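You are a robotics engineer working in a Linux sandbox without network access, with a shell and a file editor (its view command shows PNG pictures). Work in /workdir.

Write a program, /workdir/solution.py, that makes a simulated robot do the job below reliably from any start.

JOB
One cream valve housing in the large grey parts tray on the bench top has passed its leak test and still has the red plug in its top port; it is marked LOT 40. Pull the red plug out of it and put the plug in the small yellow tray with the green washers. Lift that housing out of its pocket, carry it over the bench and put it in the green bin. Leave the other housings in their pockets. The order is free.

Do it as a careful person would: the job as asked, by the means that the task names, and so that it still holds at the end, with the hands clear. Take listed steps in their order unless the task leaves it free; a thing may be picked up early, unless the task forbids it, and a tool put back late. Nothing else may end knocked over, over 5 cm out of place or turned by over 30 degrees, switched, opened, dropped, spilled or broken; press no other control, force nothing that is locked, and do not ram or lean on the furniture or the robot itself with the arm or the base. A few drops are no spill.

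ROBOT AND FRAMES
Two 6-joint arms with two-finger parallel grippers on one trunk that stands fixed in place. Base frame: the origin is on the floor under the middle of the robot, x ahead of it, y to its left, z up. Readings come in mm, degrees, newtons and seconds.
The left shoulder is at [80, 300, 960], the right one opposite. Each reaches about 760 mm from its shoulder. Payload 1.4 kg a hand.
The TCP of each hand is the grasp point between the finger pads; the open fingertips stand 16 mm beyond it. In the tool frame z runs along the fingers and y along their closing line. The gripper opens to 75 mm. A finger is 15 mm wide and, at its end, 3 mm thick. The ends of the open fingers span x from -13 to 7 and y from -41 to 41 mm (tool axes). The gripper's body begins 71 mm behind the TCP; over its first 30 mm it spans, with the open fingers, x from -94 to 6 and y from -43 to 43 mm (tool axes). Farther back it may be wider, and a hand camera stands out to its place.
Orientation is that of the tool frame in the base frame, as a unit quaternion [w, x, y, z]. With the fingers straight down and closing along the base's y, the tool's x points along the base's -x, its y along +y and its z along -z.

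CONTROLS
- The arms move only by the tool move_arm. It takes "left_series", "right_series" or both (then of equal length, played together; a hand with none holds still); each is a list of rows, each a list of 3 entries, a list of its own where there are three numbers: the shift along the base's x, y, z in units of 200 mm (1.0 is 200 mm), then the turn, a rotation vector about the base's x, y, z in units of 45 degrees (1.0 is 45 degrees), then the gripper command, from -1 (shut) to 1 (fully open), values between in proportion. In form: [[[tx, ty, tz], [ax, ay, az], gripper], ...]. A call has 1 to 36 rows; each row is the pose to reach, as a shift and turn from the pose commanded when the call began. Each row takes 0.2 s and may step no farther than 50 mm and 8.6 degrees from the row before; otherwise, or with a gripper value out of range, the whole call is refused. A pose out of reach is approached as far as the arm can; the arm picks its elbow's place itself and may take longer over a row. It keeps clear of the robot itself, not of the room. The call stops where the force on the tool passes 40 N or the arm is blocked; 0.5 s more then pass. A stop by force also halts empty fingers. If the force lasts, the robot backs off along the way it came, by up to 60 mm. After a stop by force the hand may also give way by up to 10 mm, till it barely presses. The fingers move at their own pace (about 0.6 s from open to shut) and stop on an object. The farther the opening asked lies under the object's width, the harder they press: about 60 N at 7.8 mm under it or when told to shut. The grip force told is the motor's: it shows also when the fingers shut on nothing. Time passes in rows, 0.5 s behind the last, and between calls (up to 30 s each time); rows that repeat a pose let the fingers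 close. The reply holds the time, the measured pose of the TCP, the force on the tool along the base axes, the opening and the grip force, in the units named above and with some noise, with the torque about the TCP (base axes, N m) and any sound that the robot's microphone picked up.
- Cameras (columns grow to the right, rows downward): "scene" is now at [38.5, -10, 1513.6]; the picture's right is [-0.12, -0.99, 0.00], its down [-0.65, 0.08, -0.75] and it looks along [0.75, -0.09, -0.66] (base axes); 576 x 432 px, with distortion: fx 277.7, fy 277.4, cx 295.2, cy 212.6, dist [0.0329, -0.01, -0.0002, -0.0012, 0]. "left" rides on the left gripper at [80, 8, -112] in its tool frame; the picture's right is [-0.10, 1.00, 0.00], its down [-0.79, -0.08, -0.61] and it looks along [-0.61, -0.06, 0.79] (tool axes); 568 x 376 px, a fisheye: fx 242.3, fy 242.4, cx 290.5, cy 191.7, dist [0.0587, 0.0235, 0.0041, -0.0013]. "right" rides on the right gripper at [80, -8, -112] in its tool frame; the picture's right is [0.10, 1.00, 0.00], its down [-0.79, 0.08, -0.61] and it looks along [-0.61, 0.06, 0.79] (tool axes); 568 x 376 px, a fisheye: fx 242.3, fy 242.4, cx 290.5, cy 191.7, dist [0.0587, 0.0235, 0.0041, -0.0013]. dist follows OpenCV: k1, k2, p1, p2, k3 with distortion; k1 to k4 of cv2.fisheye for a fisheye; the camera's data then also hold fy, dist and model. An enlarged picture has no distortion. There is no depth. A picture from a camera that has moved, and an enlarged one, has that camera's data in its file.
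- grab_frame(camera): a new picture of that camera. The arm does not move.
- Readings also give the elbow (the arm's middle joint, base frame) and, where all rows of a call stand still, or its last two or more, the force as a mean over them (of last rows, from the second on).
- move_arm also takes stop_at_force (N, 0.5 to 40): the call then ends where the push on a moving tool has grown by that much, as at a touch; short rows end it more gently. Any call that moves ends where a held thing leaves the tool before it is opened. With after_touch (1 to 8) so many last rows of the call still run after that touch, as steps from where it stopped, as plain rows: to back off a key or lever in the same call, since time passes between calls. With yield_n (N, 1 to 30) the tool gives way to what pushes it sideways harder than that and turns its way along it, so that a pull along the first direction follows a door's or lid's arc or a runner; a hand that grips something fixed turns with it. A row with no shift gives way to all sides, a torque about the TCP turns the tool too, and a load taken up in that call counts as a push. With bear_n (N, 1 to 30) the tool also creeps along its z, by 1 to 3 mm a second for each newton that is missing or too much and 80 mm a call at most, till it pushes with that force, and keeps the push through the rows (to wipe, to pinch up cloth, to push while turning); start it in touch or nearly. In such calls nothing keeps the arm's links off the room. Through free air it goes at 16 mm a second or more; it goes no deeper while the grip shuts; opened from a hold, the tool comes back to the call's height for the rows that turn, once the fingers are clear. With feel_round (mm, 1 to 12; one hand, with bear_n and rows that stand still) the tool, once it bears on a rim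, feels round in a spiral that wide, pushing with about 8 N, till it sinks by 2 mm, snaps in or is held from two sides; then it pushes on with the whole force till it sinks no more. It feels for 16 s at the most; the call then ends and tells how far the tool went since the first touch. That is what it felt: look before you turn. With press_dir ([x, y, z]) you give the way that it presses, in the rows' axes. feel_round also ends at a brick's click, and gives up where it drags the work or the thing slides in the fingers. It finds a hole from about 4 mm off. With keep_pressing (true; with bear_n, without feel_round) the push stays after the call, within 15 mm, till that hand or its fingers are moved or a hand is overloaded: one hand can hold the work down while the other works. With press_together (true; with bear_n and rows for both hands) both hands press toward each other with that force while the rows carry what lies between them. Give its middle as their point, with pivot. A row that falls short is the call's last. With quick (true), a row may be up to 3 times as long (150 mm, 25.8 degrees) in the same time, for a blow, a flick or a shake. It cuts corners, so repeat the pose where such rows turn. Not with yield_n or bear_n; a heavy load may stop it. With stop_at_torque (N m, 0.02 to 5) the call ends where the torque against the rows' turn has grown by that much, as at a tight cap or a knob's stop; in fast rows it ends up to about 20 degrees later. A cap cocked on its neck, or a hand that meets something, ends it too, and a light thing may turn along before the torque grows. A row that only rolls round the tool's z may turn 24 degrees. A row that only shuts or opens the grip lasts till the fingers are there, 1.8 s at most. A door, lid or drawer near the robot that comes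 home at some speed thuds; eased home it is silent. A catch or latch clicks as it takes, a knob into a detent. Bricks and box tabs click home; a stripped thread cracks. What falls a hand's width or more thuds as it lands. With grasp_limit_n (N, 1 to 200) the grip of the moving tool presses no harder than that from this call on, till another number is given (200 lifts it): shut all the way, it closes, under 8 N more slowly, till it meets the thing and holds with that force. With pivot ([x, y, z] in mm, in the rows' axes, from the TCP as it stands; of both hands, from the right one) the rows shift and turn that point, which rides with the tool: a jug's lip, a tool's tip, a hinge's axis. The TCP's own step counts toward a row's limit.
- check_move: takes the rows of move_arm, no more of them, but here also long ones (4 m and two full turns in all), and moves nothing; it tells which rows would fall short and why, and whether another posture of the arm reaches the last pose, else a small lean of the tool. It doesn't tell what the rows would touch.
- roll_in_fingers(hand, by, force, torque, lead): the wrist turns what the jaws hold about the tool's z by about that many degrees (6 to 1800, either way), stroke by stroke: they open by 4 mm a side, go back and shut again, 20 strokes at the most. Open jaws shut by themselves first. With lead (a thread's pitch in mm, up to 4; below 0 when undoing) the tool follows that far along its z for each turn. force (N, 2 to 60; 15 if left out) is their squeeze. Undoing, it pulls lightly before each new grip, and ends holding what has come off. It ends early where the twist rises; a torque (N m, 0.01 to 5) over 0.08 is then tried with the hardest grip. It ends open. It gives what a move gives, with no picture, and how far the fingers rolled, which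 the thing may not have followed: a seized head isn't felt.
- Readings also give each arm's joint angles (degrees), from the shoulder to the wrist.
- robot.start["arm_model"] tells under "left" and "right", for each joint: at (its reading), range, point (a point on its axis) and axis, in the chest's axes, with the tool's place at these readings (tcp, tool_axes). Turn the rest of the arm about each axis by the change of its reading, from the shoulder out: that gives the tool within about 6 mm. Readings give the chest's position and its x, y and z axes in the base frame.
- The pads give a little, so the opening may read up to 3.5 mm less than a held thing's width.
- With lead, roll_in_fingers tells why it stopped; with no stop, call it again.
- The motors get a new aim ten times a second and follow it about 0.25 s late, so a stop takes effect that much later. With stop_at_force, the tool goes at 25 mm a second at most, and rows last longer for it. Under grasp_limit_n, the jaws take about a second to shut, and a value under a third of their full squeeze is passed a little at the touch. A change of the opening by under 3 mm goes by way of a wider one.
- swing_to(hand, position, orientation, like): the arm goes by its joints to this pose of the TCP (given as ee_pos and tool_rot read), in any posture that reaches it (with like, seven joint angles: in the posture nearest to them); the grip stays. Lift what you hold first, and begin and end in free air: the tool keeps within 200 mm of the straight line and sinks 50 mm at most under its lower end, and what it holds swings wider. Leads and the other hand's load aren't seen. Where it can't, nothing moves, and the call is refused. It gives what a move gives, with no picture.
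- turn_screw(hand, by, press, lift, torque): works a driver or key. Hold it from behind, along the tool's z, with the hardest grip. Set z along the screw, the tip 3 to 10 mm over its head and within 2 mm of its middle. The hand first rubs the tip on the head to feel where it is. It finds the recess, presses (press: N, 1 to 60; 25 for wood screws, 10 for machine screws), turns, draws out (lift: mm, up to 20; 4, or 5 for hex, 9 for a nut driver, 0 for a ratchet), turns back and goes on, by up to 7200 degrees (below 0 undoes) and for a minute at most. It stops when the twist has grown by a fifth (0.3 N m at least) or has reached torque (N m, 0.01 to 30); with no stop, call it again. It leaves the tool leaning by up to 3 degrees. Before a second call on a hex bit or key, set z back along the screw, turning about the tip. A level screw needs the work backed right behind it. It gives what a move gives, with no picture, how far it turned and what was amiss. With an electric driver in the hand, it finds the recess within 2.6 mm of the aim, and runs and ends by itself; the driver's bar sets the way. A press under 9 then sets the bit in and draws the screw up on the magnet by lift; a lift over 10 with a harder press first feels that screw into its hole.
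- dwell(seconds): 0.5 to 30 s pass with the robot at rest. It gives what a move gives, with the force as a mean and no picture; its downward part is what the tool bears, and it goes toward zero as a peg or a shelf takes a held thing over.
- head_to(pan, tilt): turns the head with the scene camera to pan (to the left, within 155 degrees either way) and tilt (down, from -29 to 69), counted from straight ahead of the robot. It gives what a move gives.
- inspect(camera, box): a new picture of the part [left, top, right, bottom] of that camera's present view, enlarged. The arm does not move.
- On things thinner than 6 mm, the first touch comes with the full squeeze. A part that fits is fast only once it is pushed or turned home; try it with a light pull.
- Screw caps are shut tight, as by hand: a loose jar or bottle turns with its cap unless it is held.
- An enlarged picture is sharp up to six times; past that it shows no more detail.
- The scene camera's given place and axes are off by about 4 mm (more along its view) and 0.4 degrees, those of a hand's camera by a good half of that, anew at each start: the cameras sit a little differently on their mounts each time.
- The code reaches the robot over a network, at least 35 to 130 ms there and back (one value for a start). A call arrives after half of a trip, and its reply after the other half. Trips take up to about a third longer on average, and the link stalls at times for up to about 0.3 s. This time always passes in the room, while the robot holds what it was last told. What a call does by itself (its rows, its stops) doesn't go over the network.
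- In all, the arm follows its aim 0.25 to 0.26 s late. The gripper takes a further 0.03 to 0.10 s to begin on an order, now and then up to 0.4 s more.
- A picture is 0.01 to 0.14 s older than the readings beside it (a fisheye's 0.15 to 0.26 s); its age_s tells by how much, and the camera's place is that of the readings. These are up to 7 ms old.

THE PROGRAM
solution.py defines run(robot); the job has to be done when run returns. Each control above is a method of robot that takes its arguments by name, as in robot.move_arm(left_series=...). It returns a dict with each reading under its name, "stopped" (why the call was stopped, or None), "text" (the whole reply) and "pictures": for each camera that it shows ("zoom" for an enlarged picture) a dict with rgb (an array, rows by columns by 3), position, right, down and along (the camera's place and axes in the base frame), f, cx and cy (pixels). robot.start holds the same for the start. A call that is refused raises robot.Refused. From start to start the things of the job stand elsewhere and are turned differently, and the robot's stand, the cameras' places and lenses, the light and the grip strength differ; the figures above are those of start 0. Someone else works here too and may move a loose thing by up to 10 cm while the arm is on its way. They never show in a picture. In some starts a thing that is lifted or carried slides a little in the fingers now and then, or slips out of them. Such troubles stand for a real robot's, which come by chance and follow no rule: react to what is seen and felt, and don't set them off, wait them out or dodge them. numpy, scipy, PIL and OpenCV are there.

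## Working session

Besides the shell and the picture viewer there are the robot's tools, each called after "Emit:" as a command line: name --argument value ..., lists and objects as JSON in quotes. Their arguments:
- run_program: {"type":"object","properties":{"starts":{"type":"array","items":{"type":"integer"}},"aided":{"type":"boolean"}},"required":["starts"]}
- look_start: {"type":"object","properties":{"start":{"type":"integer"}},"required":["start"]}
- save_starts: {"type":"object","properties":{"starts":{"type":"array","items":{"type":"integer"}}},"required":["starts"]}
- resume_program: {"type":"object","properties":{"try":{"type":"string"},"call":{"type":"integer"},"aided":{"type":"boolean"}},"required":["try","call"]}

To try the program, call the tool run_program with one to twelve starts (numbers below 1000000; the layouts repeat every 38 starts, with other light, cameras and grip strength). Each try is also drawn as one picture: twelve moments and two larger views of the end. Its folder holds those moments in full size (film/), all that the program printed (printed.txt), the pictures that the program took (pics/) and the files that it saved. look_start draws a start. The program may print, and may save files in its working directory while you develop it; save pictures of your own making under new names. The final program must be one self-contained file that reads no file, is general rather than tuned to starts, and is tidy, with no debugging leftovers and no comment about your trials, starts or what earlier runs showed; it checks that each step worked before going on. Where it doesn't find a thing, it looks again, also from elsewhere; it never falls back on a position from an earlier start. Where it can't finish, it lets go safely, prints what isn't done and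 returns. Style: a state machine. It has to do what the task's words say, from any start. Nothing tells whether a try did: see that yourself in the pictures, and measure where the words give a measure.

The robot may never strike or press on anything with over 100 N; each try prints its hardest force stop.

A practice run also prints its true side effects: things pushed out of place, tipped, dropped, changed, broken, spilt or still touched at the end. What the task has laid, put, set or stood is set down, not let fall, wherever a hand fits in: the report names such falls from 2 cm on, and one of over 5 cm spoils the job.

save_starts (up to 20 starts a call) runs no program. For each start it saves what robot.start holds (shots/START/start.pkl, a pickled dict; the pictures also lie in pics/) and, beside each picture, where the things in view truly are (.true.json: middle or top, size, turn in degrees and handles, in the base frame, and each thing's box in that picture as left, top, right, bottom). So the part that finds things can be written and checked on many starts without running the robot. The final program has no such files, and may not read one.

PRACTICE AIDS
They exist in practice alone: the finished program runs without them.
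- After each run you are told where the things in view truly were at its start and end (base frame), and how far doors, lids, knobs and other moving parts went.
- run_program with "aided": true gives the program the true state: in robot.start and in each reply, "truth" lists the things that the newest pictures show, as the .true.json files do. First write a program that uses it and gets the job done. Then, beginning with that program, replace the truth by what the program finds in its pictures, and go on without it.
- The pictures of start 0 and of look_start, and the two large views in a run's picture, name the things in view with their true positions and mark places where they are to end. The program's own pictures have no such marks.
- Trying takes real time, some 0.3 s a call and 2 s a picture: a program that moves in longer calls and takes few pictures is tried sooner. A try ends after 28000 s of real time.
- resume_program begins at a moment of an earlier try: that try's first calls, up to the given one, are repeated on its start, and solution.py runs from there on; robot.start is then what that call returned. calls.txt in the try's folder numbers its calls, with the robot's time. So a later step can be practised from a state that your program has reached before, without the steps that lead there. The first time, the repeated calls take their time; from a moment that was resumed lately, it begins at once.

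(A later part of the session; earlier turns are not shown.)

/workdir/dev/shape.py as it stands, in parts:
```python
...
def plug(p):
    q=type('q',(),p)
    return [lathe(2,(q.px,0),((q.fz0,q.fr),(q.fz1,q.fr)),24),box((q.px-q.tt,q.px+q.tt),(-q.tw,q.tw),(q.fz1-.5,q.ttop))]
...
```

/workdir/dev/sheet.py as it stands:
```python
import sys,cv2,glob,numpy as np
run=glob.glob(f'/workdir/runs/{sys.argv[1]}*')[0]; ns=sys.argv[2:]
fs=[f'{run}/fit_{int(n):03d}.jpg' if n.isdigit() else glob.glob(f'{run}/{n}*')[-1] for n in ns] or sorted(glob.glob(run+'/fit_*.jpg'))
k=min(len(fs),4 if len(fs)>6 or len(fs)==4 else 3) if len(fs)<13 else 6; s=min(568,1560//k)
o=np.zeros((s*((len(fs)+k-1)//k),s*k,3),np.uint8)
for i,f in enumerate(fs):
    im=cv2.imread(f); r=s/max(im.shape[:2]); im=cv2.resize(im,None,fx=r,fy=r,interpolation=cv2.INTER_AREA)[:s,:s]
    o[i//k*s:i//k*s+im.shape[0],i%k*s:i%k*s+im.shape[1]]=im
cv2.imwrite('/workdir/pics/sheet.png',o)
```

```bash
cd /workdir
grep -v -e travel -e settle runs/015_start2/trace.txt | cut -c1-170 | tail -22; echo; grep -e see -e search -e held runs/015_start35/trace.txt | cut -c1-175 | tail -32; ls runs/015_start2/pics/*scene.png | tail -3; python3 dev/sheet.py 015_start2 $(cd runs/015_start2; ls pics/*scene.png | tail -6 | head -3)
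```

```text
 12    7.8   see scene bin OK [446,-341,899][-140,-1,0] [0.94, 0.93, 0.51, 0.53] d [-13, 8, -1, -1, 0, -140] ([448.0, -339.0, 962.0], -140.0, 0)
 12    7.8 STATE lift_housing
 16   13.2   see left housing OK [466,110,969][1,0,2] [0.8] d [-8, -1, 8, 2, 0, 1] ([476.0, 113.0, 960.0], 0.0, 0)
 22   18.9   see left housing OK [467,110,968][1,0,2] [0.75] d [1, 0, -1, 0, 0, 0] ([476.0, 113.0, 960.0], 0.0, 0)
 25   22.8   grip left 0 37.4 [417,109,985][176,65,175]
 28   26.0   see left housing OK [469,110,1030][0,3,4] [0.79, 0.4, 0.76, 0.51, 0.24, 0.26, 0.13] d [3, -1, -2, 0, 0, 0] ([475.0, 112.0, 1023.0], 1.0, 3)
 28   26.0   held left [-53,1,19][180,66,180] 37.4
 28   26.0 STATE pull_plug
 28   26.0   search [467, 92, 1068, -34, 11, 48] 45.8 0.1s
 28   26.0   search [-1, 16, -25, -9, -6, 11] -1.1 0.3s
 29   29.4   search [-1, -9, -13, -9, 1, 3] -0.6 0.2s
 33   34.6   see right housing OK [487,88,1054][-38,9,40] [0.94] d [18, 0, -19, -5, 1, -2] ([473.0, 87.0, 1063.0], -36.0, 43)
 36   37.1   see right housing OK [485,89,1054][-38,9,40] [0.91] d [-2, 1, 0, 0, 0, 0] ([473.0, 87.0, 1063.0], -36.0, 43)
 39   39.9   see right housing OK [482,88,1055][-37,9,42] [0.81] d [-3, -1, 1, 1, -1, 1] ([473.0, 87.0, 1063.0], -36.0, 43)
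 43   43.1   see right housing OK [481,89,1056][-37,9,42] [0.75] d [-1, 1, 1, 0, 0, 0] ([472.0, 87.0, 1062.0], -36.0, 43)
 51   50.9   grip right 0 3.1 [460,60,1088][129,81,76]
 56   56.1    TEXT ['heard: pop']
 59   58.7   see right plug OK [422,15,1139][-34,9,47] [0.98, 0.98, 0.9, 0.59, 0.7, 0.65, 0.67] d [2, 2, 1, -1, 0, 0] ([409.0, 12.0, 1145.0], -33.0, 48)
 59   58.7   held right [0,-8,16][-90,51,180] 3.1
 59   58.7 STATE stow_plug
 59   58.7   search [-32, 10, -47, 11, 14, 19] -2.1 0.3s
 71   70.9 SETBACK in stow_plug the tray is nowhere to be seen

 59   60.6   search [-1, 0, 119, 12, -5, -46, 27, -9] 21.8 0.3s
 62   65.0   see right plug OK [436,-127,1003][-98,8,-13] [0.89, 0.9, 0.88, 0.67, 0.68, 0.7, 0.83] d [0, 0, 0, 0, 0, 0] ([433.0, -124.0, 1005.0], -99.0, 16)
 62   65.0   held right [-2,-6,16][-90,50,179] 2.8
 64   66.4   see right tray OK [495,-158,897][145,1,2] [1.0, 1.0] d [7, -7, -2, -2, 0, 1] ([489.0, -151.0, 912.0], -36.0, 0)
 64   66.4   search [0, -1, 119, 12, -5, -42, 31, -10] 21.6 0.3s
 68   69.9   see right tray OK [495,-159,898][145,1,2] [1.0] d [0, -1, 0, 0, 0, 0] ([489.0, -151.0, 912.0], -36.0, 0)
 73   74.2   see right tray OK [496,-158,897][145,2,1] [1.0] d [1, 2, 0, 0, 0, 0] ([489.0, -151.0, 912.0], -36.0, 0)
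 78   78.5   see right tray OK [495,-156,897][145,1,1] [0.98] d [-1, 1, 0, 0, 0, 0] ([489.0, -151.0, 912.0], -36.0, 0)
 85   85.7   see left housing OK [497,225,1045][-14,2,3] [0.74, 0.77, 0.43, 0.47, 0.4, 0.3, 0.12] d [0, 1, 0, 0, 0, 0] ([499.0, 221.0, 1038.0], -16.0, 3)
 85   85.7   held left [-52,0,18][178,66,179] 37.3
 85   85.7   search [527, 41, 1020, -79, -4, 71] 47.0 0.1s
 85   85.7   search [9, -6, -9, 2, -3, -6] -0.5 0.1s
 86   89.1   search [15, -7, -9, 15, 4, -1] -0.8 0.2s
 87   92.8   search [5, -7, -1, 1, 0, 0] -0.3 0.1s
 90   98.3   see right housing OK [532,37,1012][-78,-3,67] [0.78] d [6, -4, -10, 0, 2, 2] ([528.0, 36.0, 1011.0], -81.0, 67)
 96  103.7   see right housing OK [528,32,1016][-76,-1,65] [0.78] d [-4, -5, 4, 2, 3, 2] ([528.0, 36.0, 1011.0], -81.0, 67)
102  108.4   see right housing OK [527,34,1015][-75,0,67] [0.76] d [-1, 2, -1, 1, -2, 1] ([528.0, 37.0, 1010.0], -81.0, 67)
107  115.3   search [-2, -11, -10, -3, -12, -1] -0.7 0.2s
110  120.9   see right housing OK [529,38,1009][-75,-1,67] [0.77, 0.62, 0.5, 0.46, 0.35, 0.58, 0.3] d [3, 5, 0, 0, 0, 0] ([528.0, 37.0, 1004.0], -81.0, 66)
110  120.9   held right [62,-1,35][0,30,180] 26.6
112  120.9   see scene bin OK [512,-324,898][86,0,0] [0.87, 0.18, 0.09, 0.19] d [-64, 47, -2, 0, 0, 86] ([512.0, -323.0, 962.0], 86.0, 0)
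112  120.9   search [21, 18, -135, -30, 3, -51, 23, 29] -41.0 0.4s
112  120.9   search [-7, -2, 86, -9, 1, -22, -2, 20] 22.3 0.4s
112  120.9   search [8, -17, 0, -10, 9, -12] -0.9 0.2s
115  128.2   see right housing OK [499,-332,1149][172,9,2] [0.73, 0.87, 0.8, 0.64, 0.5, 0.49, 0.33] d [0, -1, 0, 0, 0, 0] ([498.0, -327.0, 1147.0], 171.0, 3)
115  128.2   held right [62,-2,35][0,30,179] 26.6
117  129.7   see right bin OK [514,-337,896][-93,-2,0] [0.89, 0.92] d [2, -13, -2, -1, -3, -179] ([512.0, -323.0, 962.0], 86.0, 0)
117  129.7   search [1, 2, -88, -10, 3, -23, 0, 22] 22.5 0.4s
117  129.7   search [18, -35, 135, -30, 0, -14, -79, 32] -39.5 0.4s
121  133.6   see right bin OK [515,-336,896][-93,-2,0] [0.9] d [1, 0, 0, 0, 0, 0] ([512.0, -323.0, 962.0], 86.0, 0)
125  137.4   see right bin OK [515,-332,896][-93,-2,0] [0.93] d [0, 5, 0, 0, 0, 0] ([512.0, -323.0, 962.0], 86.0, 0)
130  142.1   see right bin OK [514,-329,896][-92,-2,-1] [0.91] d [-1, 3, 0, 0, 0, 0] ([512.0, -323.0, 962.0], 86.0, 0)
runs/015_start2/pics/077_scene.png
runs/015_start2/pics/079_scene.png
runs/015_start2/pics/081_scene.png
```

View /workdir/pics/sheet.png

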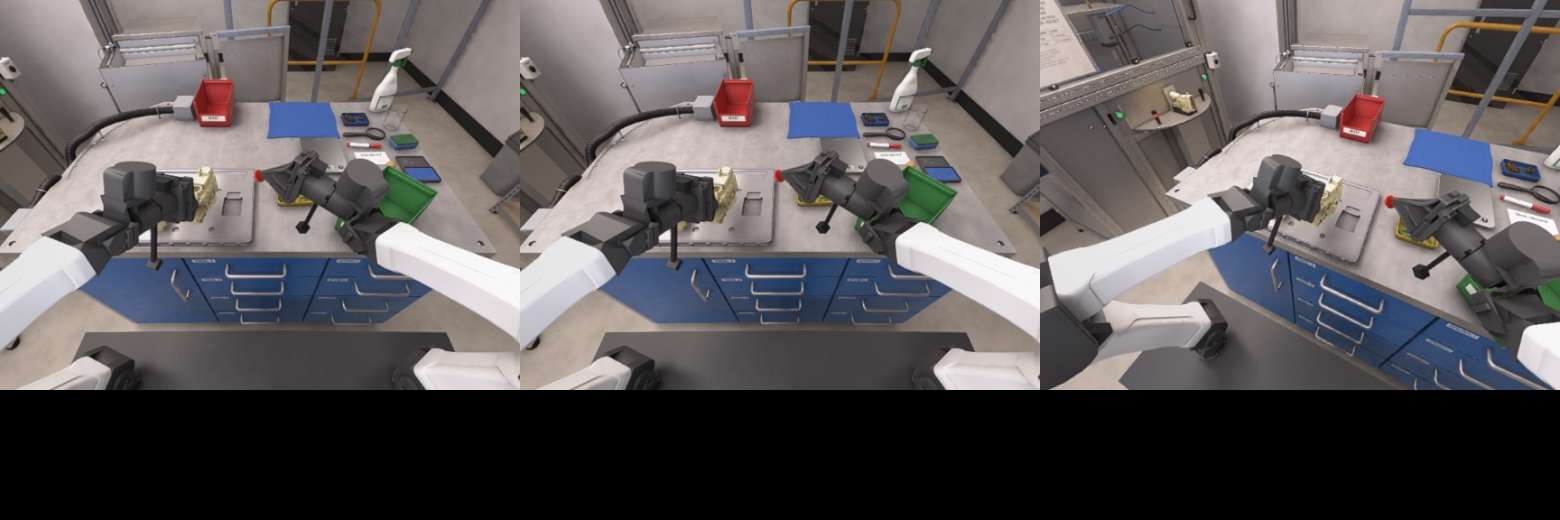

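```bash
cd /workdir && wc -l src/* && cat src/10_geometry.py src/20_shapes.py
```

```text
  100 src/10_geometry.py
  153 src/20_shapes.py
  209 src/30_vision.py
   87 src/40_planning.py
  185 src/50_rig.py
  307 src/60_job.py
 1041 total
"""Unplug the passed valve housing, put its plug in the yellow tray and the housing in the green bin.

The left hand lifts the housing by its tube. The right hand pulls the plug, sets it down in the
tray, takes the housing over and sets it down in the bin. Things are located by fitting their
outlines to the pictures. The arms are soft and their readings are off by centimetres, so every
approach is steered by the hand's own camera. Lengths are in mm, angles in degrees, and poses
are 4x4 matrices, often a stack of them.
"""
import itertools
from collections import namedtuple
from functools import lru_cache

import cv2
import numpy as np
from scipy.spatial import ConvexHull
from scipy.spatial.transform import Rotation

X, Y, Z = np.eye(3)


# ------------------------------------------------------------------ poses

def shift(by):
    by = np.asarray(by, float)
    pose = np.tile(np.eye(4), by.shape[:-1] + (1, 1))
    pose[..., :3, 3] = by
    return pose


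def spin(vector):
    """The turn given by a rotation vector."""
    vector = np.asarray(vector, float)
    pose = shift(0 * vector)
    turns = Rotation.from_rotvec(vector.reshape(-1, 3), degrees=True).as_matrix()
    pose[..., :3, :3] = turns.reshape(vector.shape + (3,))
    return pose


def turn(axis, angle):
    return spin(np.multiply.outer(angle, axis))


def aim(heading, lean):
    """A tool whose fingers lean from straight down toward a heading."""
    return turn(Z, heading) @ turn(Y, 180 - np.asarray(lean))


def place(pose):
    return pose[..., :3, 3]


def attitude(pose):
    return shift(-place(pose)) @ pose


def apply(pose, points):
    points = np.asarray(points, float)
    offset = place(pose) if points.ndim == 1 else place(pose)[..., None, :]
    return points @ np.swapaxes(pose[..., :3, :3], -1, -2) + offset


def inverse(pose):
    return np.linalg.inv(pose)


def step_between(start, end):
    """Shift and rotation vector, along the base axes, that lead from one pose to another."""
    turns = end[..., :3, :3] @ np.swapaxes(start[..., :3, :3], -1, -2)
    vector = Rotation.from_matrix(turns.reshape(-1, 3, 3)).as_rotvec(degrees=True)
    return np.concatenate([place(end) - place(start), vector.reshape(turns.shape[:-1])], -1)


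def stepped(pose, step):
    step = np.asarray(step, float)
    return shift(place(pose) + step[..., :3]) @ spin(step[..., 3:]) @ attitude(pose)


def blend(start, end, share):
    return stepped(start, np.multiply.outer(share, step_between(start, end)))


def norm(vectors):
    return np.linalg.norm(vectors, axis=-1)


def unit(vectors):
    return vectors / np.maximum(norm(vectors), 1e-9)[..., None]


def dot(a, b):
    return (a * b).sum(-1)


def ramp(value, zero, one):
    return np.clip((value - zero) / (one - zero), 0, 1)


def lean_of(axis):
    """Angle between a direction and straight up."""
    return np.degrees(np.arccos(np.clip(axis[..., 2], -1, 1)))


# ------------------------------------------------------------------ shapes

class Solid:
    """A union of convex pieces, each given by its corner points."""

    def __init__(self, pieces):
        self.pieces = pieces
        self.corners = np.vstack(pieces)
        self.planes, self.faces, edges = [], [], []
        for piece in pieces:
            hull = ConvexHull(piece)
            normals = hull.equations[:, :3]
            self.planes.append(np.unique(hull.equations.round(5), axis=0))
            self.faces += list(piece[hull.simplices])
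            for face, (triangle, neighbours) in enumerate(zip(hull.simplices, hull.neighbors)):
                for corner, other in enumerate(neighbours):
                    if other > face and normals[face] @ normals[other] < 1 - 1e-8:
                        ends = piece[np.delete(triangle, corner)]
                        edges.append([*ends, normals[face], normals[other]])
        self.edges = np.array(edges)

    @lru_cache(maxsize=None)
    def skin(self, spacing=16):
        """Points spread over the surface."""
        spread = [self.corners]
        for face in self.faces:
            count = int(norm(face - np.roll(face, 1, 0)).max() / spacing * 1.5) + 1
            shares = [(i, j, count - i - j) for i in range(count + 1) for j in range(count + 1 - i)]
            spread.append(np.array(shares) @ face / count)
        points = np.vstack(spread)
        points = points[self.gap(points) > -1]
        return points[np.unique((points / spacing).round(), axis=0, return_index=True)[1]]

    def gap(self, points):
        """How far each point is outside, at least."""
        return np.min([(p[:, :3] @ points.T + p[:, 3:]).max(0) for p in self.planes], axis=0)

    def depth(self, eye, rays):
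        """Where each ray from the eye first meets the solid, in lengths of that ray."""
        first = np.full(len(rays), np.inf)
        for planes in self.planes:
            slope = rays @ planes[:, :3].T
            slope[np.abs(slope) < 1e-12] = 1e-12
            cross = -(planes[:, :3] @ eye + planes[:, 3]) / slope
            enter = np.where(slope < 0, cross, 0).max(1)
            leave = np.where(slope > 0, cross, np.inf).min(1)
            first = np.where(enter < leave, np.minimum(first, enter), first)
        return first

    def outline(self, eye, spacing):
        """Points on the outline as seen from the eye, with their outward normals."""
        a, b, one, other = self.edges.transpose(1, 0, 2)
        rim = (dot(eye - a, one) > 0) != (dot(eye - a, other) > 0)
        a, b, outward = a[rim], b[rim], (one + other)[rim]
        normals = np.cross(b - a, a - eye)
        counts = np.maximum(np.round(norm(normals) / norm((a + b) / 2 - eye) / spacing), 1).astype(int)
        normals = unit(normals) * np.sign(dot(normals, outward))[:, None]
        edge = np.repeat(np.arange(len(counts)), counts)
        along = (np.arange(len(edge)) - (np.cumsum(counts) - counts)[edge] + .5) / counts[edge]
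        points, normals = a[edge] + (b - a)[edge] * along[:, None], normals[edge]
        free = np.isinf(self.depth(eye, points + .3 * normals - eye))
        return points[free], normals[free]


def box(xs, ys, zs):
    return np.array(list(itertools.product(xs, ys, zs)), float)


def span(half):
    return -half, half


def chamfered(xs, ys, zs, cut):
    return np.vstack([box((xs[0] + cut, xs[1] - cut), ys, zs), box(xs, (ys[0] + cut, ys[1] - cut), zs)])


def lathe(axis, centre, rings, sides=16):
    """A round piece about a coordinate axis, from (place along it, radius) pairs."""
    angles = np.arange(sides) * 2 * np.pi / sides
    circle = np.c_[np.cos(angles), np.sin(angles)]
    return np.vstack([np.insert(circle * radius + centre, axis, at, axis=1) for at, radius in rings])


def tapered(piece, half_top, height, inset):
    """A piece of a container whose walls stand farther in at the bottom."""
    scale = 1 - (1 - piece[:, 2:] / height) * inset / np.array(half_top)
    return np.c_[piece[:, :2] * scale, piece[:, 2]]


# The housing's frame lies in its middle, with the tube toward -x and the plug toward +z.
HOUSING_TOP = [
    chamfered((-70, 47.4), span(26.2), (-37.5, -18), 4.2),
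    chamfered((-22.2, 47.4), span(22.7), (-19, 15.2), 2.4),
    box((46.4, 74), span(17.8), (-38, 15.2)),
    box((45.9, 73.9), span(13.7), (14.2, 39.5)),
    np.vstack([box((10.4, 46.9), span(16.4), (14.2, 28.1)), box((13.4, 46.9), span(13.4), [31.1])]),
    lathe(2, (-5.1, 0), [(14.2, 13.9), (28.6, 13.9)]),
    lathe(0, (0, 17.9), [(-74, 18), (-37.2, 18), (-18.2, 12)]),
    lathe(1, (45.4, 42.5), [(7, 8.7), (10, 8.7)], 10),
    box((-57.7, -21.2), span(23.4), (9.5, 12.5))]
HOUSING_FOOT = [
    box((46.4, 74), span(17.8), (-41.4, -37)),
    np.vstack([box((-16.6, 46.3), span(25.9), [-36.5]), box((4.6, 46.3), span(25.9), [-51.5])])]
POCKETED = Solid(HOUSING_TOP)
HOUSING = Solid(HOUSING_TOP + HOUSING_FOOT)
POCKET_HEIGHT = 60

# The plug's frame lies in its middle, with the tab toward +z and flat across x.
PLUG_SEAT = shift([-5.1, 0, 33])
PLUG_HEAD = [lathe(2, (0, 0), [(-4.4, 14.4), (-2.5, 14.4)], 24), box(span(1.5), span(9.8), (-3, 12.5))]
PLUG = Solid(PLUG_HEAD + [lathe(2, (0, 0), [(-12.5, 9), (-4, 10)])])
SEATED_PLUG = Solid([apply(PLUG_SEAT, piece) for piece in PLUG_HEAD])

# The containers' frames lie on the bench under their middles; the bin's low front is toward -y.
BIN_HALF, BIN_HEIGHT, BIN_FLOOR = (75.5, 117.5), 125, 4
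BIN_SIDES = [box((side * 72.5, side * 75.5), span(115), (0, BIN_HEIGHT)) for side in (1, -1)]
BIN_BACK = box(span(73), (114.5, 117.5), (0, BIN_HEIGHT))
BIN_LEDGE = box(span(70), (104, 115), (108, 116))
BIN, BIN_WALLS, BIN_BLOCK = (Solid([tapered(piece, BIN_HALF, BIN_HEIGHT, 3.5) for piece in pieces]) for pieces in (
    [*BIN_SIDES, BIN_BACK, box(span(73), span(115), (0, BIN_FLOOR)), box(span(73), (-117.5, -114.5), (0, 70)),
     *(box((side * 66.5, side * 73.5), (-117.5, -114), (0, BIN_HEIGHT)) for side in (1, -1))],
    [*BIN_SIDES, *(piece * [1, end, 1] for piece in (BIN_BACK, BIN_LEDGE) for end in (1, -1))],
    [box(*map(span, BIN_HALF), (0, BIN_HEIGHT))]))
TRAY_HALF, TRAY_HEIGHT, WASHER_TOP = (57, 45.4), 24, 10
TRAY_BLOCK = Solid([tapered(chamfered(span(57), span(45.4), (0, TRAY_HEIGHT), 4), TRAY_HALF, TRAY_HEIGHT, 1.5)])
TRAY = Solid([*(box((side * 53, side * 57), span(45.4), (0, TRAY_HEIGHT)) for side in (1, -1)),
              *(box(span(57), (side * 41.4, side * 45.4), (0, TRAY_HEIGHT)) for side in (1, -1))])

BENCH_HEIGHT = 900
BENCH = Solid([box(span(2000), span(2000), (-500, 0))])


@lru_cache(maxsize=None)
def finger_pieces(opening):
    blade = [(7, 16, 3), (-13, 16, 3), (-87, -51, 22), (7, -51, 22)]
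    return [piece * [1, side, 1] for side in (1, -1) for piece in (
        np.array([(x, opening / 2 + k * thick, z) for x, z, thick in blade for k in (0, 1)]),
        box((-100, 7), (opening / 2, opening / 2 + 29), (-70, -51)))]


@lru_cache(maxsize=None)
def hand_solid(side, opening):
    """The gripper with its wrist and camera, in the tool frame."""
    lens = 8 if side == 'left' else -8
    return Solid(finger_pieces(opening) + [
        box((-98, 6), span(45), (-101, -59)),
        lathe(2, (-43, 0), [(-101, 33), (-200, 33)], 8),
        box((-135, -43), span(36), (-215, -135)),
        box((-85, -5), span(42), (-280, -200)),
        np.vstack([box((-20, -10), span(7), (-142, -128)), box((85, 95), (lens - 7, lens + 7), (-129, -115))]),
        box((76, 106), (lens - 13, lens + 13), (-138, -106))])
```

```bash
cd /workdir && cat src/30_vision.py src/40_planning.py
```

```text
# ------------------------------------------------------------------ vision

class Camera:
    """A camera's lens and pose."""

    def __init__(self, picture):
        self.pose = shift(picture['position'])
        axes = np.transpose([picture['right'], picture['down'], picture['along']])
        self.pose[:3, :3] = Rotation.from_matrix(axes).as_matrix()
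        self.focal = np.array([picture['f'], picture.get('fy', picture['f'])], float)
        self.centre = np.array([picture['cx'], picture['cy']], float)
        self.fisheye = picture.get('model') == 'fisheye'
        self.dist = np.array(picture.get('dist', [0] * 5), float)
        self.size = np.array(picture['rgb'].shape[1::-1])

    def project(self, points):
        x, y, z = np.moveaxis(apply(inverse(self.pose), points), -1, 0)
        if self.fisheye:
            radius = np.maximum(np.hypot(x, y), 1e-9)
            angle = np.minimum(np.arctan2(radius, z), 1.7)
            gain = angle * np.polyval([*self.dist[::-1], 1], angle ** 2) / radius
            u, v = x * gain, y * gain
        else:
            k1, k2, p1, p2, k3 = self.dist
            x, y = np.array([x, y]) / np.maximum(z, 5)
            square = np.minimum(x * x + y * y, 2.5)
            gain = np.polyval([k3, k2, k1, 1], square)
            u = x * gain + 2 * p1 * x * y + p2 * (square + 2 * x * x)
            v = y * gain + 2 * p2 * x * y + p1 * (square + 2 * y * y)
        return np.stack([u, v], -1) * self.focal + self.centre

    def rays(self, pixels):
        matrix = np.array([[self.focal[0], 0, self.centre[0]], [0, self.focal[1], self.centre[1]], [0, 0, 1]])
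        undistort = cv2.fisheye.undistortPoints if self.fisheye else cv2.undistortPoints
        flat = undistort(np.array(pixels, float).reshape(-1, 1, 2), matrix, self.dist).reshape(-1, 2)
        return unit(np.c_[flat, np.ones(len(flat))]) @ self.pose[:3, :3].T

    def at_height(self, pixels, height):
        """The points at this height that the pixels show."""
        rays = self.rays(pixels)
        return place(self.pose) + rays * ((height - self.pose[2, 3]) / np.minimum(rays[:, 2], -1e-3))[:, None]

    def silhouette(self, pose, solid, scale=1.):
        mask = np.zeros(np.round(self.size[::-1] * scale).astype(int), np.uint8)
        for piece in solid.pieces:
            pixels = np.clip((self.project(apply(pose, piece)) + .5) * scale, -1e4, 1e4)
            cv2.fillConvexPoly(mask, cv2.convexHull(pixels.astype(np.int32)), 1)
        return mask


def white_of(rgb):
    """The colour that grey things have in this picture."""
    pixels = rgb[::3, ::3].reshape(-1, 3).astype(float)
    pixels = pixels[(pixels.min(1) > 50) & (pixels.max(1) < 245)]
    tints, white = pixels / pixels.mean(1)[:, None], np.ones(3)
    for tolerance in (.15, .08, .05):
        near = np.abs(tints - white).max(1) < tolerance
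        if near.any():
            white = np.median(tints[near], axis=0)
    return white


class View(Camera):
    """A picture as maps from 0 to 1 of the colours of the job, and of what the robot hides."""

    def __init__(self, picture, white):
        super().__init__(picture)
        image = cv2.GaussianBlur(picture['rgb'].astype(np.float32), (0, 0), .7)
        r, g, b = np.moveaxis(np.minimum(image / white, 255 / white.max()), -1, 0).astype(np.float32)
        top = np.maximum.reduce([r, g, b]) + 8
        warm, redder = (np.minimum(r, g) - b) / top, (r - g) / top
        self.maps = {
            'red': ramp(redder, .2, .5) * ramp(warm, .25, .15),
            'green': ramp((g - np.maximum(r, b)) / top, .03, .15),
            'yellow': ramp(warm, .3, .5) * ramp(redder, -.02, .05) * ramp(redder, .35, .28),
            'yellowish': ramp(warm, .06, .26) * ramp(redder, .35, .28),
            'cream': ramp(warm, .02, .1) * ramp(warm, .5, .4) * ramp(abs(redder), .16, .1) * ramp(top, 45, 65),
            'dark': ramp(top, 95, 75) * ramp(1 - (np.minimum.reduce([r, g, b]) + 8) / top, .3, .2),
            'hidden': np.zeros_like(r)}

    def hide(self, pose, solid):
        self.maps['hidden'] = np.maximum(self.maps['hidden'], self.silhouette(pose, solid))

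    def unknown(self, part):
        """Where something else may stand in front of this part."""
        return np.maximum.reduce([self.maps[name] for name in ('hidden', 'dark', *part.covers)])

    def blobs(self, colour, height, least, most=np.inf):
        """Patches of a colour within the arms' range, largest first, as points at a height."""
        mask = ((self.maps[colour] > .5) & (self.maps['hidden'] < .5)).astype(np.uint8)
        count, labels, stats, middles = cv2.connectedComponentsWithStats(mask)
        middles = self.at_height(middles[1:].reshape(-1, 2), height) if count > 1 else np.zeros((0, 3))
        areas = stats[1:, cv2.CC_STAT_AREA] * (norm(middles - place(self.pose)) / self.focal[0]) ** 2
        useful = (areas > least) & (areas < most) & (norm(middles[:, :2]) < 1000) & (middles[:, 0] > 200)
        return [self.at_height(np.argwhere(labels == i + 1)[:, ::-1], height)
                for i in np.argsort(-areas) if useful[i]]


Part = namedtuple('Part', 'solid colour edge_colour spacing covers weight')
Thing = namedtuple('Thing', 'name solid parts')
Sighting = namedtuple('Sighting', 'pose quality')


def housing_thing(solid, plugged):
    parts = [Part(solid, 'cream', 'cream', 2, ['red'], 1)]
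    return Thing('housing', solid, parts + [Part(SEATED_PLUG, 'red', 'red', .7, [], 3)] * plugged)


POCKETED_HOUSING = housing_thing(POCKETED, True)
PLUGGED_HOUSING = housing_thing(HOUSING, True)
OPEN_HOUSING = housing_thing(HOUSING, False)
RED_PLUG = Thing('plug', PLUG, [Part(PLUG, 'red', 'red', .6, [], 1)])
YELLOW_TRAY = Thing('tray', TRAY, [Part(TRAY_BLOCK, 'yellow', 'yellowish', 2, ['red', 'green'], 1)])
GREEN_BIN = Thing('bin', BIN, [Part(BIN, 'green', 'green', 4, ['red', 'cream'], 1)])


def match(view, thing, guesses, slack, standing):
    """Slide each guess across the picture to where its silhouette covers the colour best."""
    middle = thing.solid.corners.mean(0)
    distance = norm(apply(guesses[0], middle) - place(view.pose))
    per_mm = view.focal[0] / distance
    scale = min(1., 90 / (per_mm * norm(np.ptp(thing.solid.corners, axis=0))))
    margin = int(slack * per_mm * scale) + 1
    size = tuple(int(n) for n in np.round(view.size * scale))
    evidence = [np.pad(cv2.resize((2 * view.maps[part.colour] - 1) * (1 - view.unknown(part)), size,
                                  interpolation=cv2.INTER_AREA), margin) for part in thing.parts]
    results = []
    for guess in guesses:
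        masks = [view.silhouette(guess, part.solid, scale) for part in thing.parts]
        rims = [cv2.dilate(mask, np.ones((9, 9))) for mask in masks]
        x, y, width, height = cv2.boundingRect(np.maximum.reduce(rims))
        if not width:
            continue
        score = sum(part.weight * cv2.matchTemplate(
            field[y:y + height + 2 * margin, x:x + width + 2 * margin],
            (2 * mask.astype(np.float32) - rim)[y:y + height, x:x + width], cv2.TM_CCORR)
            for part, field, mask, rim in zip(thing.parts, evidence, masks, rims))
        _, best, _, at = cv2.minMaxLoc(score)
        old = apply(guess, middle)
        pixel = view.project(old) + (np.array(at) - margin) / scale
        new = view.at_height(pixel, old[2]) if standing else \
            place(view.pose) + view.rays(pixel) * norm(old - place(view.pose))
        results.append((best, shift(new[0] - old) @ guess))
    return [pose for _, pose in sorted(results, key=lambda result: -result[0])]


def profiles(field, pixels, normals, length, border):
    """Samples of a map along each normal, as windows of seven pixels."""
    steps = np.arange(-length - 3, length + 4)
    u, v = np.moveaxis(pixels[:, None] + normals[:, None] * steps[:, None], -1, 0).astype(np.float32)
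    samples = cv2.remap(field, u, v, cv2.INTER_LINEAR, borderValue=border)
    return np.lib.stride_tricks.sliding_window_view(samples, 7, axis=1)


def measure(view, thing, part, pose, reach):
    """Outline points and normals in the thing's frame; for each, how far out the colour ends,
    how clear that edge is, and whether nothing may stand in front of it."""
    eye = apply(inverse(pose), place(view.pose))
    points, normals = part.solid.outline(eye, part.spacing)
    if part is not thing.parts[0]:
        free = thing.solid.depth(eye, points + .7 * normals - eye) > 1
        points, normals = points[free], normals[free]
    if not len(points):
        return points, normals, np.zeros(0), np.zeros(0), np.zeros(0, bool)
    pixels = view.project(apply(pose, points))
    outward = (view.project(apply(pose, points + .2 * normals)) - pixels) / .2
    length = int(np.clip(reach * np.median(norm(outward)), 3, 150))
    colour, hidden, unknown = (profiles(field, pixels, unit(outward), length, border) for field, border in (
        (view.maps[part.edge_colour], 0), (view.maps['hidden'], 1), (view.unknown(part), 1)))

    steps, rows = np.arange(-length, length + 1), np.arange(len(points))
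    drops = colour[..., :3].mean(-1) - colour[..., 4:].mean(-1)
    best = np.argmax(drops * (1 - .5 * (steps / length) ** 2), axis=1)
    window = colour[rows, best]
    high, low = window[:, :3].max(1)[:, None], window[:, 4:].min(1)[:, None]
    offsets = steps[best] - 3.5 + ramp(window, low, np.maximum(high, low + .1)).sum(1)
    offsets /= np.maximum(norm(outward), 1e-3)
    doubtful = (hidden[rows, best].max(1) > .5) | ((unknown[rows, best].max(1) > .5) & (offsets < -1.5))
    clearness = ramp(drops[rows, best], .25, .6) * ~doubtful
    return points, normals, offsets, clearness, unknown[:, length].max(1) < .5


def fit(view, thing, expected, spread):
    """Refine a pose by its outline. Spread is the doubt about the expected pose, along the thing's axes."""
    pose, stiffness = expected, 1 / np.asarray(spread, float) ** 2
    for reach in (10, 7, 5, 4, 3, 2, 2):
        found = [measure(view, thing, part, pose, reach) for part in thing.parts]
        points, normals, offsets, clearness, visible = (np.concatenate(column) for column in zip(*found))
        slopes = np.c_[normals, np.radians(np.cross(points, normals))]
        drift, step, noise = step_between(inverse(pose) @ expected, np.eye(4)), np.zeros(6), max(reach / 4, .5)
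        for _ in range(4):
            trust = clearness / (1 + ((offsets - slopes @ step) / noise) ** 2) / (3 * noise) ** 2
            step = np.linalg.solve(slopes.T @ (slopes * trust[:, None]) + np.diag(stiffness),
                                   slopes.T @ (trust * offsets) - stiffness * drift)
        pose = pose @ stepped(np.eye(4), step)
    agreeing = (clearness > .3) & (abs(offsets - slopes @ step) < 2)
    return Sighting(pose, agreeing.sum() / max((visible | agreeing).sum(), .4 * len(visible), 1))


def locate(view, thing, guesses, slack, spread, standing=False, tries=3, loyalty=0):
    """The pose of a thing near any of the guesses, or None. Loyalty is the quality that
    a sighting has to gain for each degree that it is turned from the first guess."""
    guesses = np.reshape(guesses, (-1, 4, 4))
    starts = match(view, thing, guesses, slack, standing)[:tries]
    sightings = [s for s in (fit(view, thing, start, spread) for start in starts) if s.quality > .5]
    if sightings:
        return max(sightings, key=lambda s: s.quality - loyalty * norm(step_between(guesses[0], s.pose)[3:])).pose


# ------------------------------------------------------------------ planning

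class Linkage:
    """An arm with a base yaw, three parallel pitch joints and two wrist axes that meet."""

    def __init__(self, model, chest):
        used = norm(np.array(model['axis'], float)) > .5
        self.home = np.array(model['at'], float)[used]
        self.limits = np.array(model['range'], float)[used]
        self.axes = unit(np.array(model['axis'], float)[used])
        self.points = np.array(model['point'], float)[used] + chest
        self.tool = shift(np.add(model['tcp'], chest))
        self.tool[:3, :3] = Rotation.from_matrix(np.transpose(model['tool_axes'])).as_matrix()

        square = np.r_[self.home[:4], self.limits[4].mean(), self.home[5]]
        links = np.array(self.links(square))
        self.axes = np.einsum('nij,nj->ni', links[:, :3, :3], self.axes)
        self.points = np.array([apply(link, point) for link, point in zip(links, self.points)])
        self.home, self.tool = square, links[-1] @ self.tool
        self.wrist = self.points[5] + self.axes[5] * ((self.points[4] - self.points[5]) @ self.axes[5])

    def links(self, joints):
        moves = (shift(point) @ turn(axis, joints[..., i] - self.home[i]) @ shift(-point)
                 for i, (axis, point) in enumerate(zip(self.axes, self.points)))
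        return list(itertools.accumulate(moves, np.matmul))

    def pose(self, joints):
        return self.links(joints)[-1] @ self.tool

    def joints(self, poses):
        """Joint angles for tool poses, and how much room they leave to the limits (about mm)."""
        def level(v):
            return (v - self.points[0]) @ (X + 1j * Y)

        def upright(v):
            return v @ (Z + 1j * np.cross(self.axes[1], Z))

        move = poses @ inverse(self.tool)
        yaw = np.angle(level(apply(move, self.wrist)) / level(self.wrist), deg=True)
        move = shift(self.points[0]) @ turn(Z, -yaw) @ shift(-self.points[0]) @ move
        basis = np.array([self.axes[3], self.axes[4], np.cross(self.axes[3], self.axes[4])])
        turns = Rotation.from_matrix((basis @ move[..., :3, :3] @ basis.T).reshape(-1, 3, 3))
        pitch, swing, roll = turns.as_euler('XYZ', degrees=True).T.reshape((3,) + yaw.shape)

        upper, fore = upright(np.diff(self.points[1:4], axis=0))
        reach = upright(apply(move, self.wrist) - self.points[1])
        reach = reach - upright(self.wrist - self.points[3]) * np.exp(1j * np.radians(pitch))
        bend = np.arccos(np.clip((abs(reach) ** 2 - abs(upper) ** 2 - abs(fore) ** 2)
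                                 / (2 * abs(upper * fore)), -1, 1)) - np.angle(fore / upper)
        shoulder, elbow = np.angle(reach / (upper + fore * np.exp(1j * bend)), deg=True), np.degrees(bend)
        joints = self.home + np.stack([yaw * self.axes[0, 2], shoulder, elbow, pitch - shoulder - elbow,
                                       swing, roll * (basis[2] @ self.axes[5])], -1)
        middle, half = self.limits.mean(1), np.ptp(self.limits, axis=1) / 2
        joints = (joints - middle + 180) % 360 - 180 + middle
        room = 2.5 * (half - abs(joints - middle)).min(-1)
        return joints, np.minimum(room, abs(upper) + abs(fore) - abs(reach))


def clearance(poses, points, obstacles, cap=60):
    """For each pose, the least gap between the points that ride on it and the (pose, solid) obstacles."""
    cloud = apply(poses.reshape(-1, 4, 4), points).reshape(-1, 3).T.astype(np.float32, order='C')
    gaps = np.full(cloud.shape[1], float(cap))
    for pose, solid in obstacles:
        corners = apply(pose, solid.corners)
        near = np.flatnonzero(cloud[2] < corners[:, 2].max() + cap)
        low, high = corners.min(0)[:, None] - cap, corners.max(0)[:, None] + cap
        near = near[((cloud[:, near] > low) & (cloud[:, near] < high)).all(0)]
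        gaps[near] = np.minimum(gaps[near], solid.gap(apply(inverse(pose), cloud[:, near].T)))
    return gaps.reshape(poses.shape[:-2] + (-1,)).min(-1)


def search(rough, fine, bounds, rounds=7, count=140):
    """The parameters within bounds that score best; the cheap score picks those worth the dear one."""
    random = np.random.default_rng(0)
    low, high = np.array(bounds, float).T
    trials = random.uniform(low, high, (60 * count, len(low)))
    best, scores = trials[:0], np.zeros(0)
    for stage in range(rounds):
        trials = trials[np.argsort(-rough(trials), kind='stable')[:count * (1 if stage else 3)]]
        best, scores = np.vstack([best, trials]), np.r_[scores, fine(trials)]
        order = np.argsort(-scores)[:count // 8]
        best, scores = best[order], scores[order]
        scatter = (high - low) * .1 * .7 ** stage * random.normal(size=(2 * count, len(low)))
        trials = np.clip(random.choice(best, 2 * count) + scatter, low, high)
    return best[0], scores[0]
```

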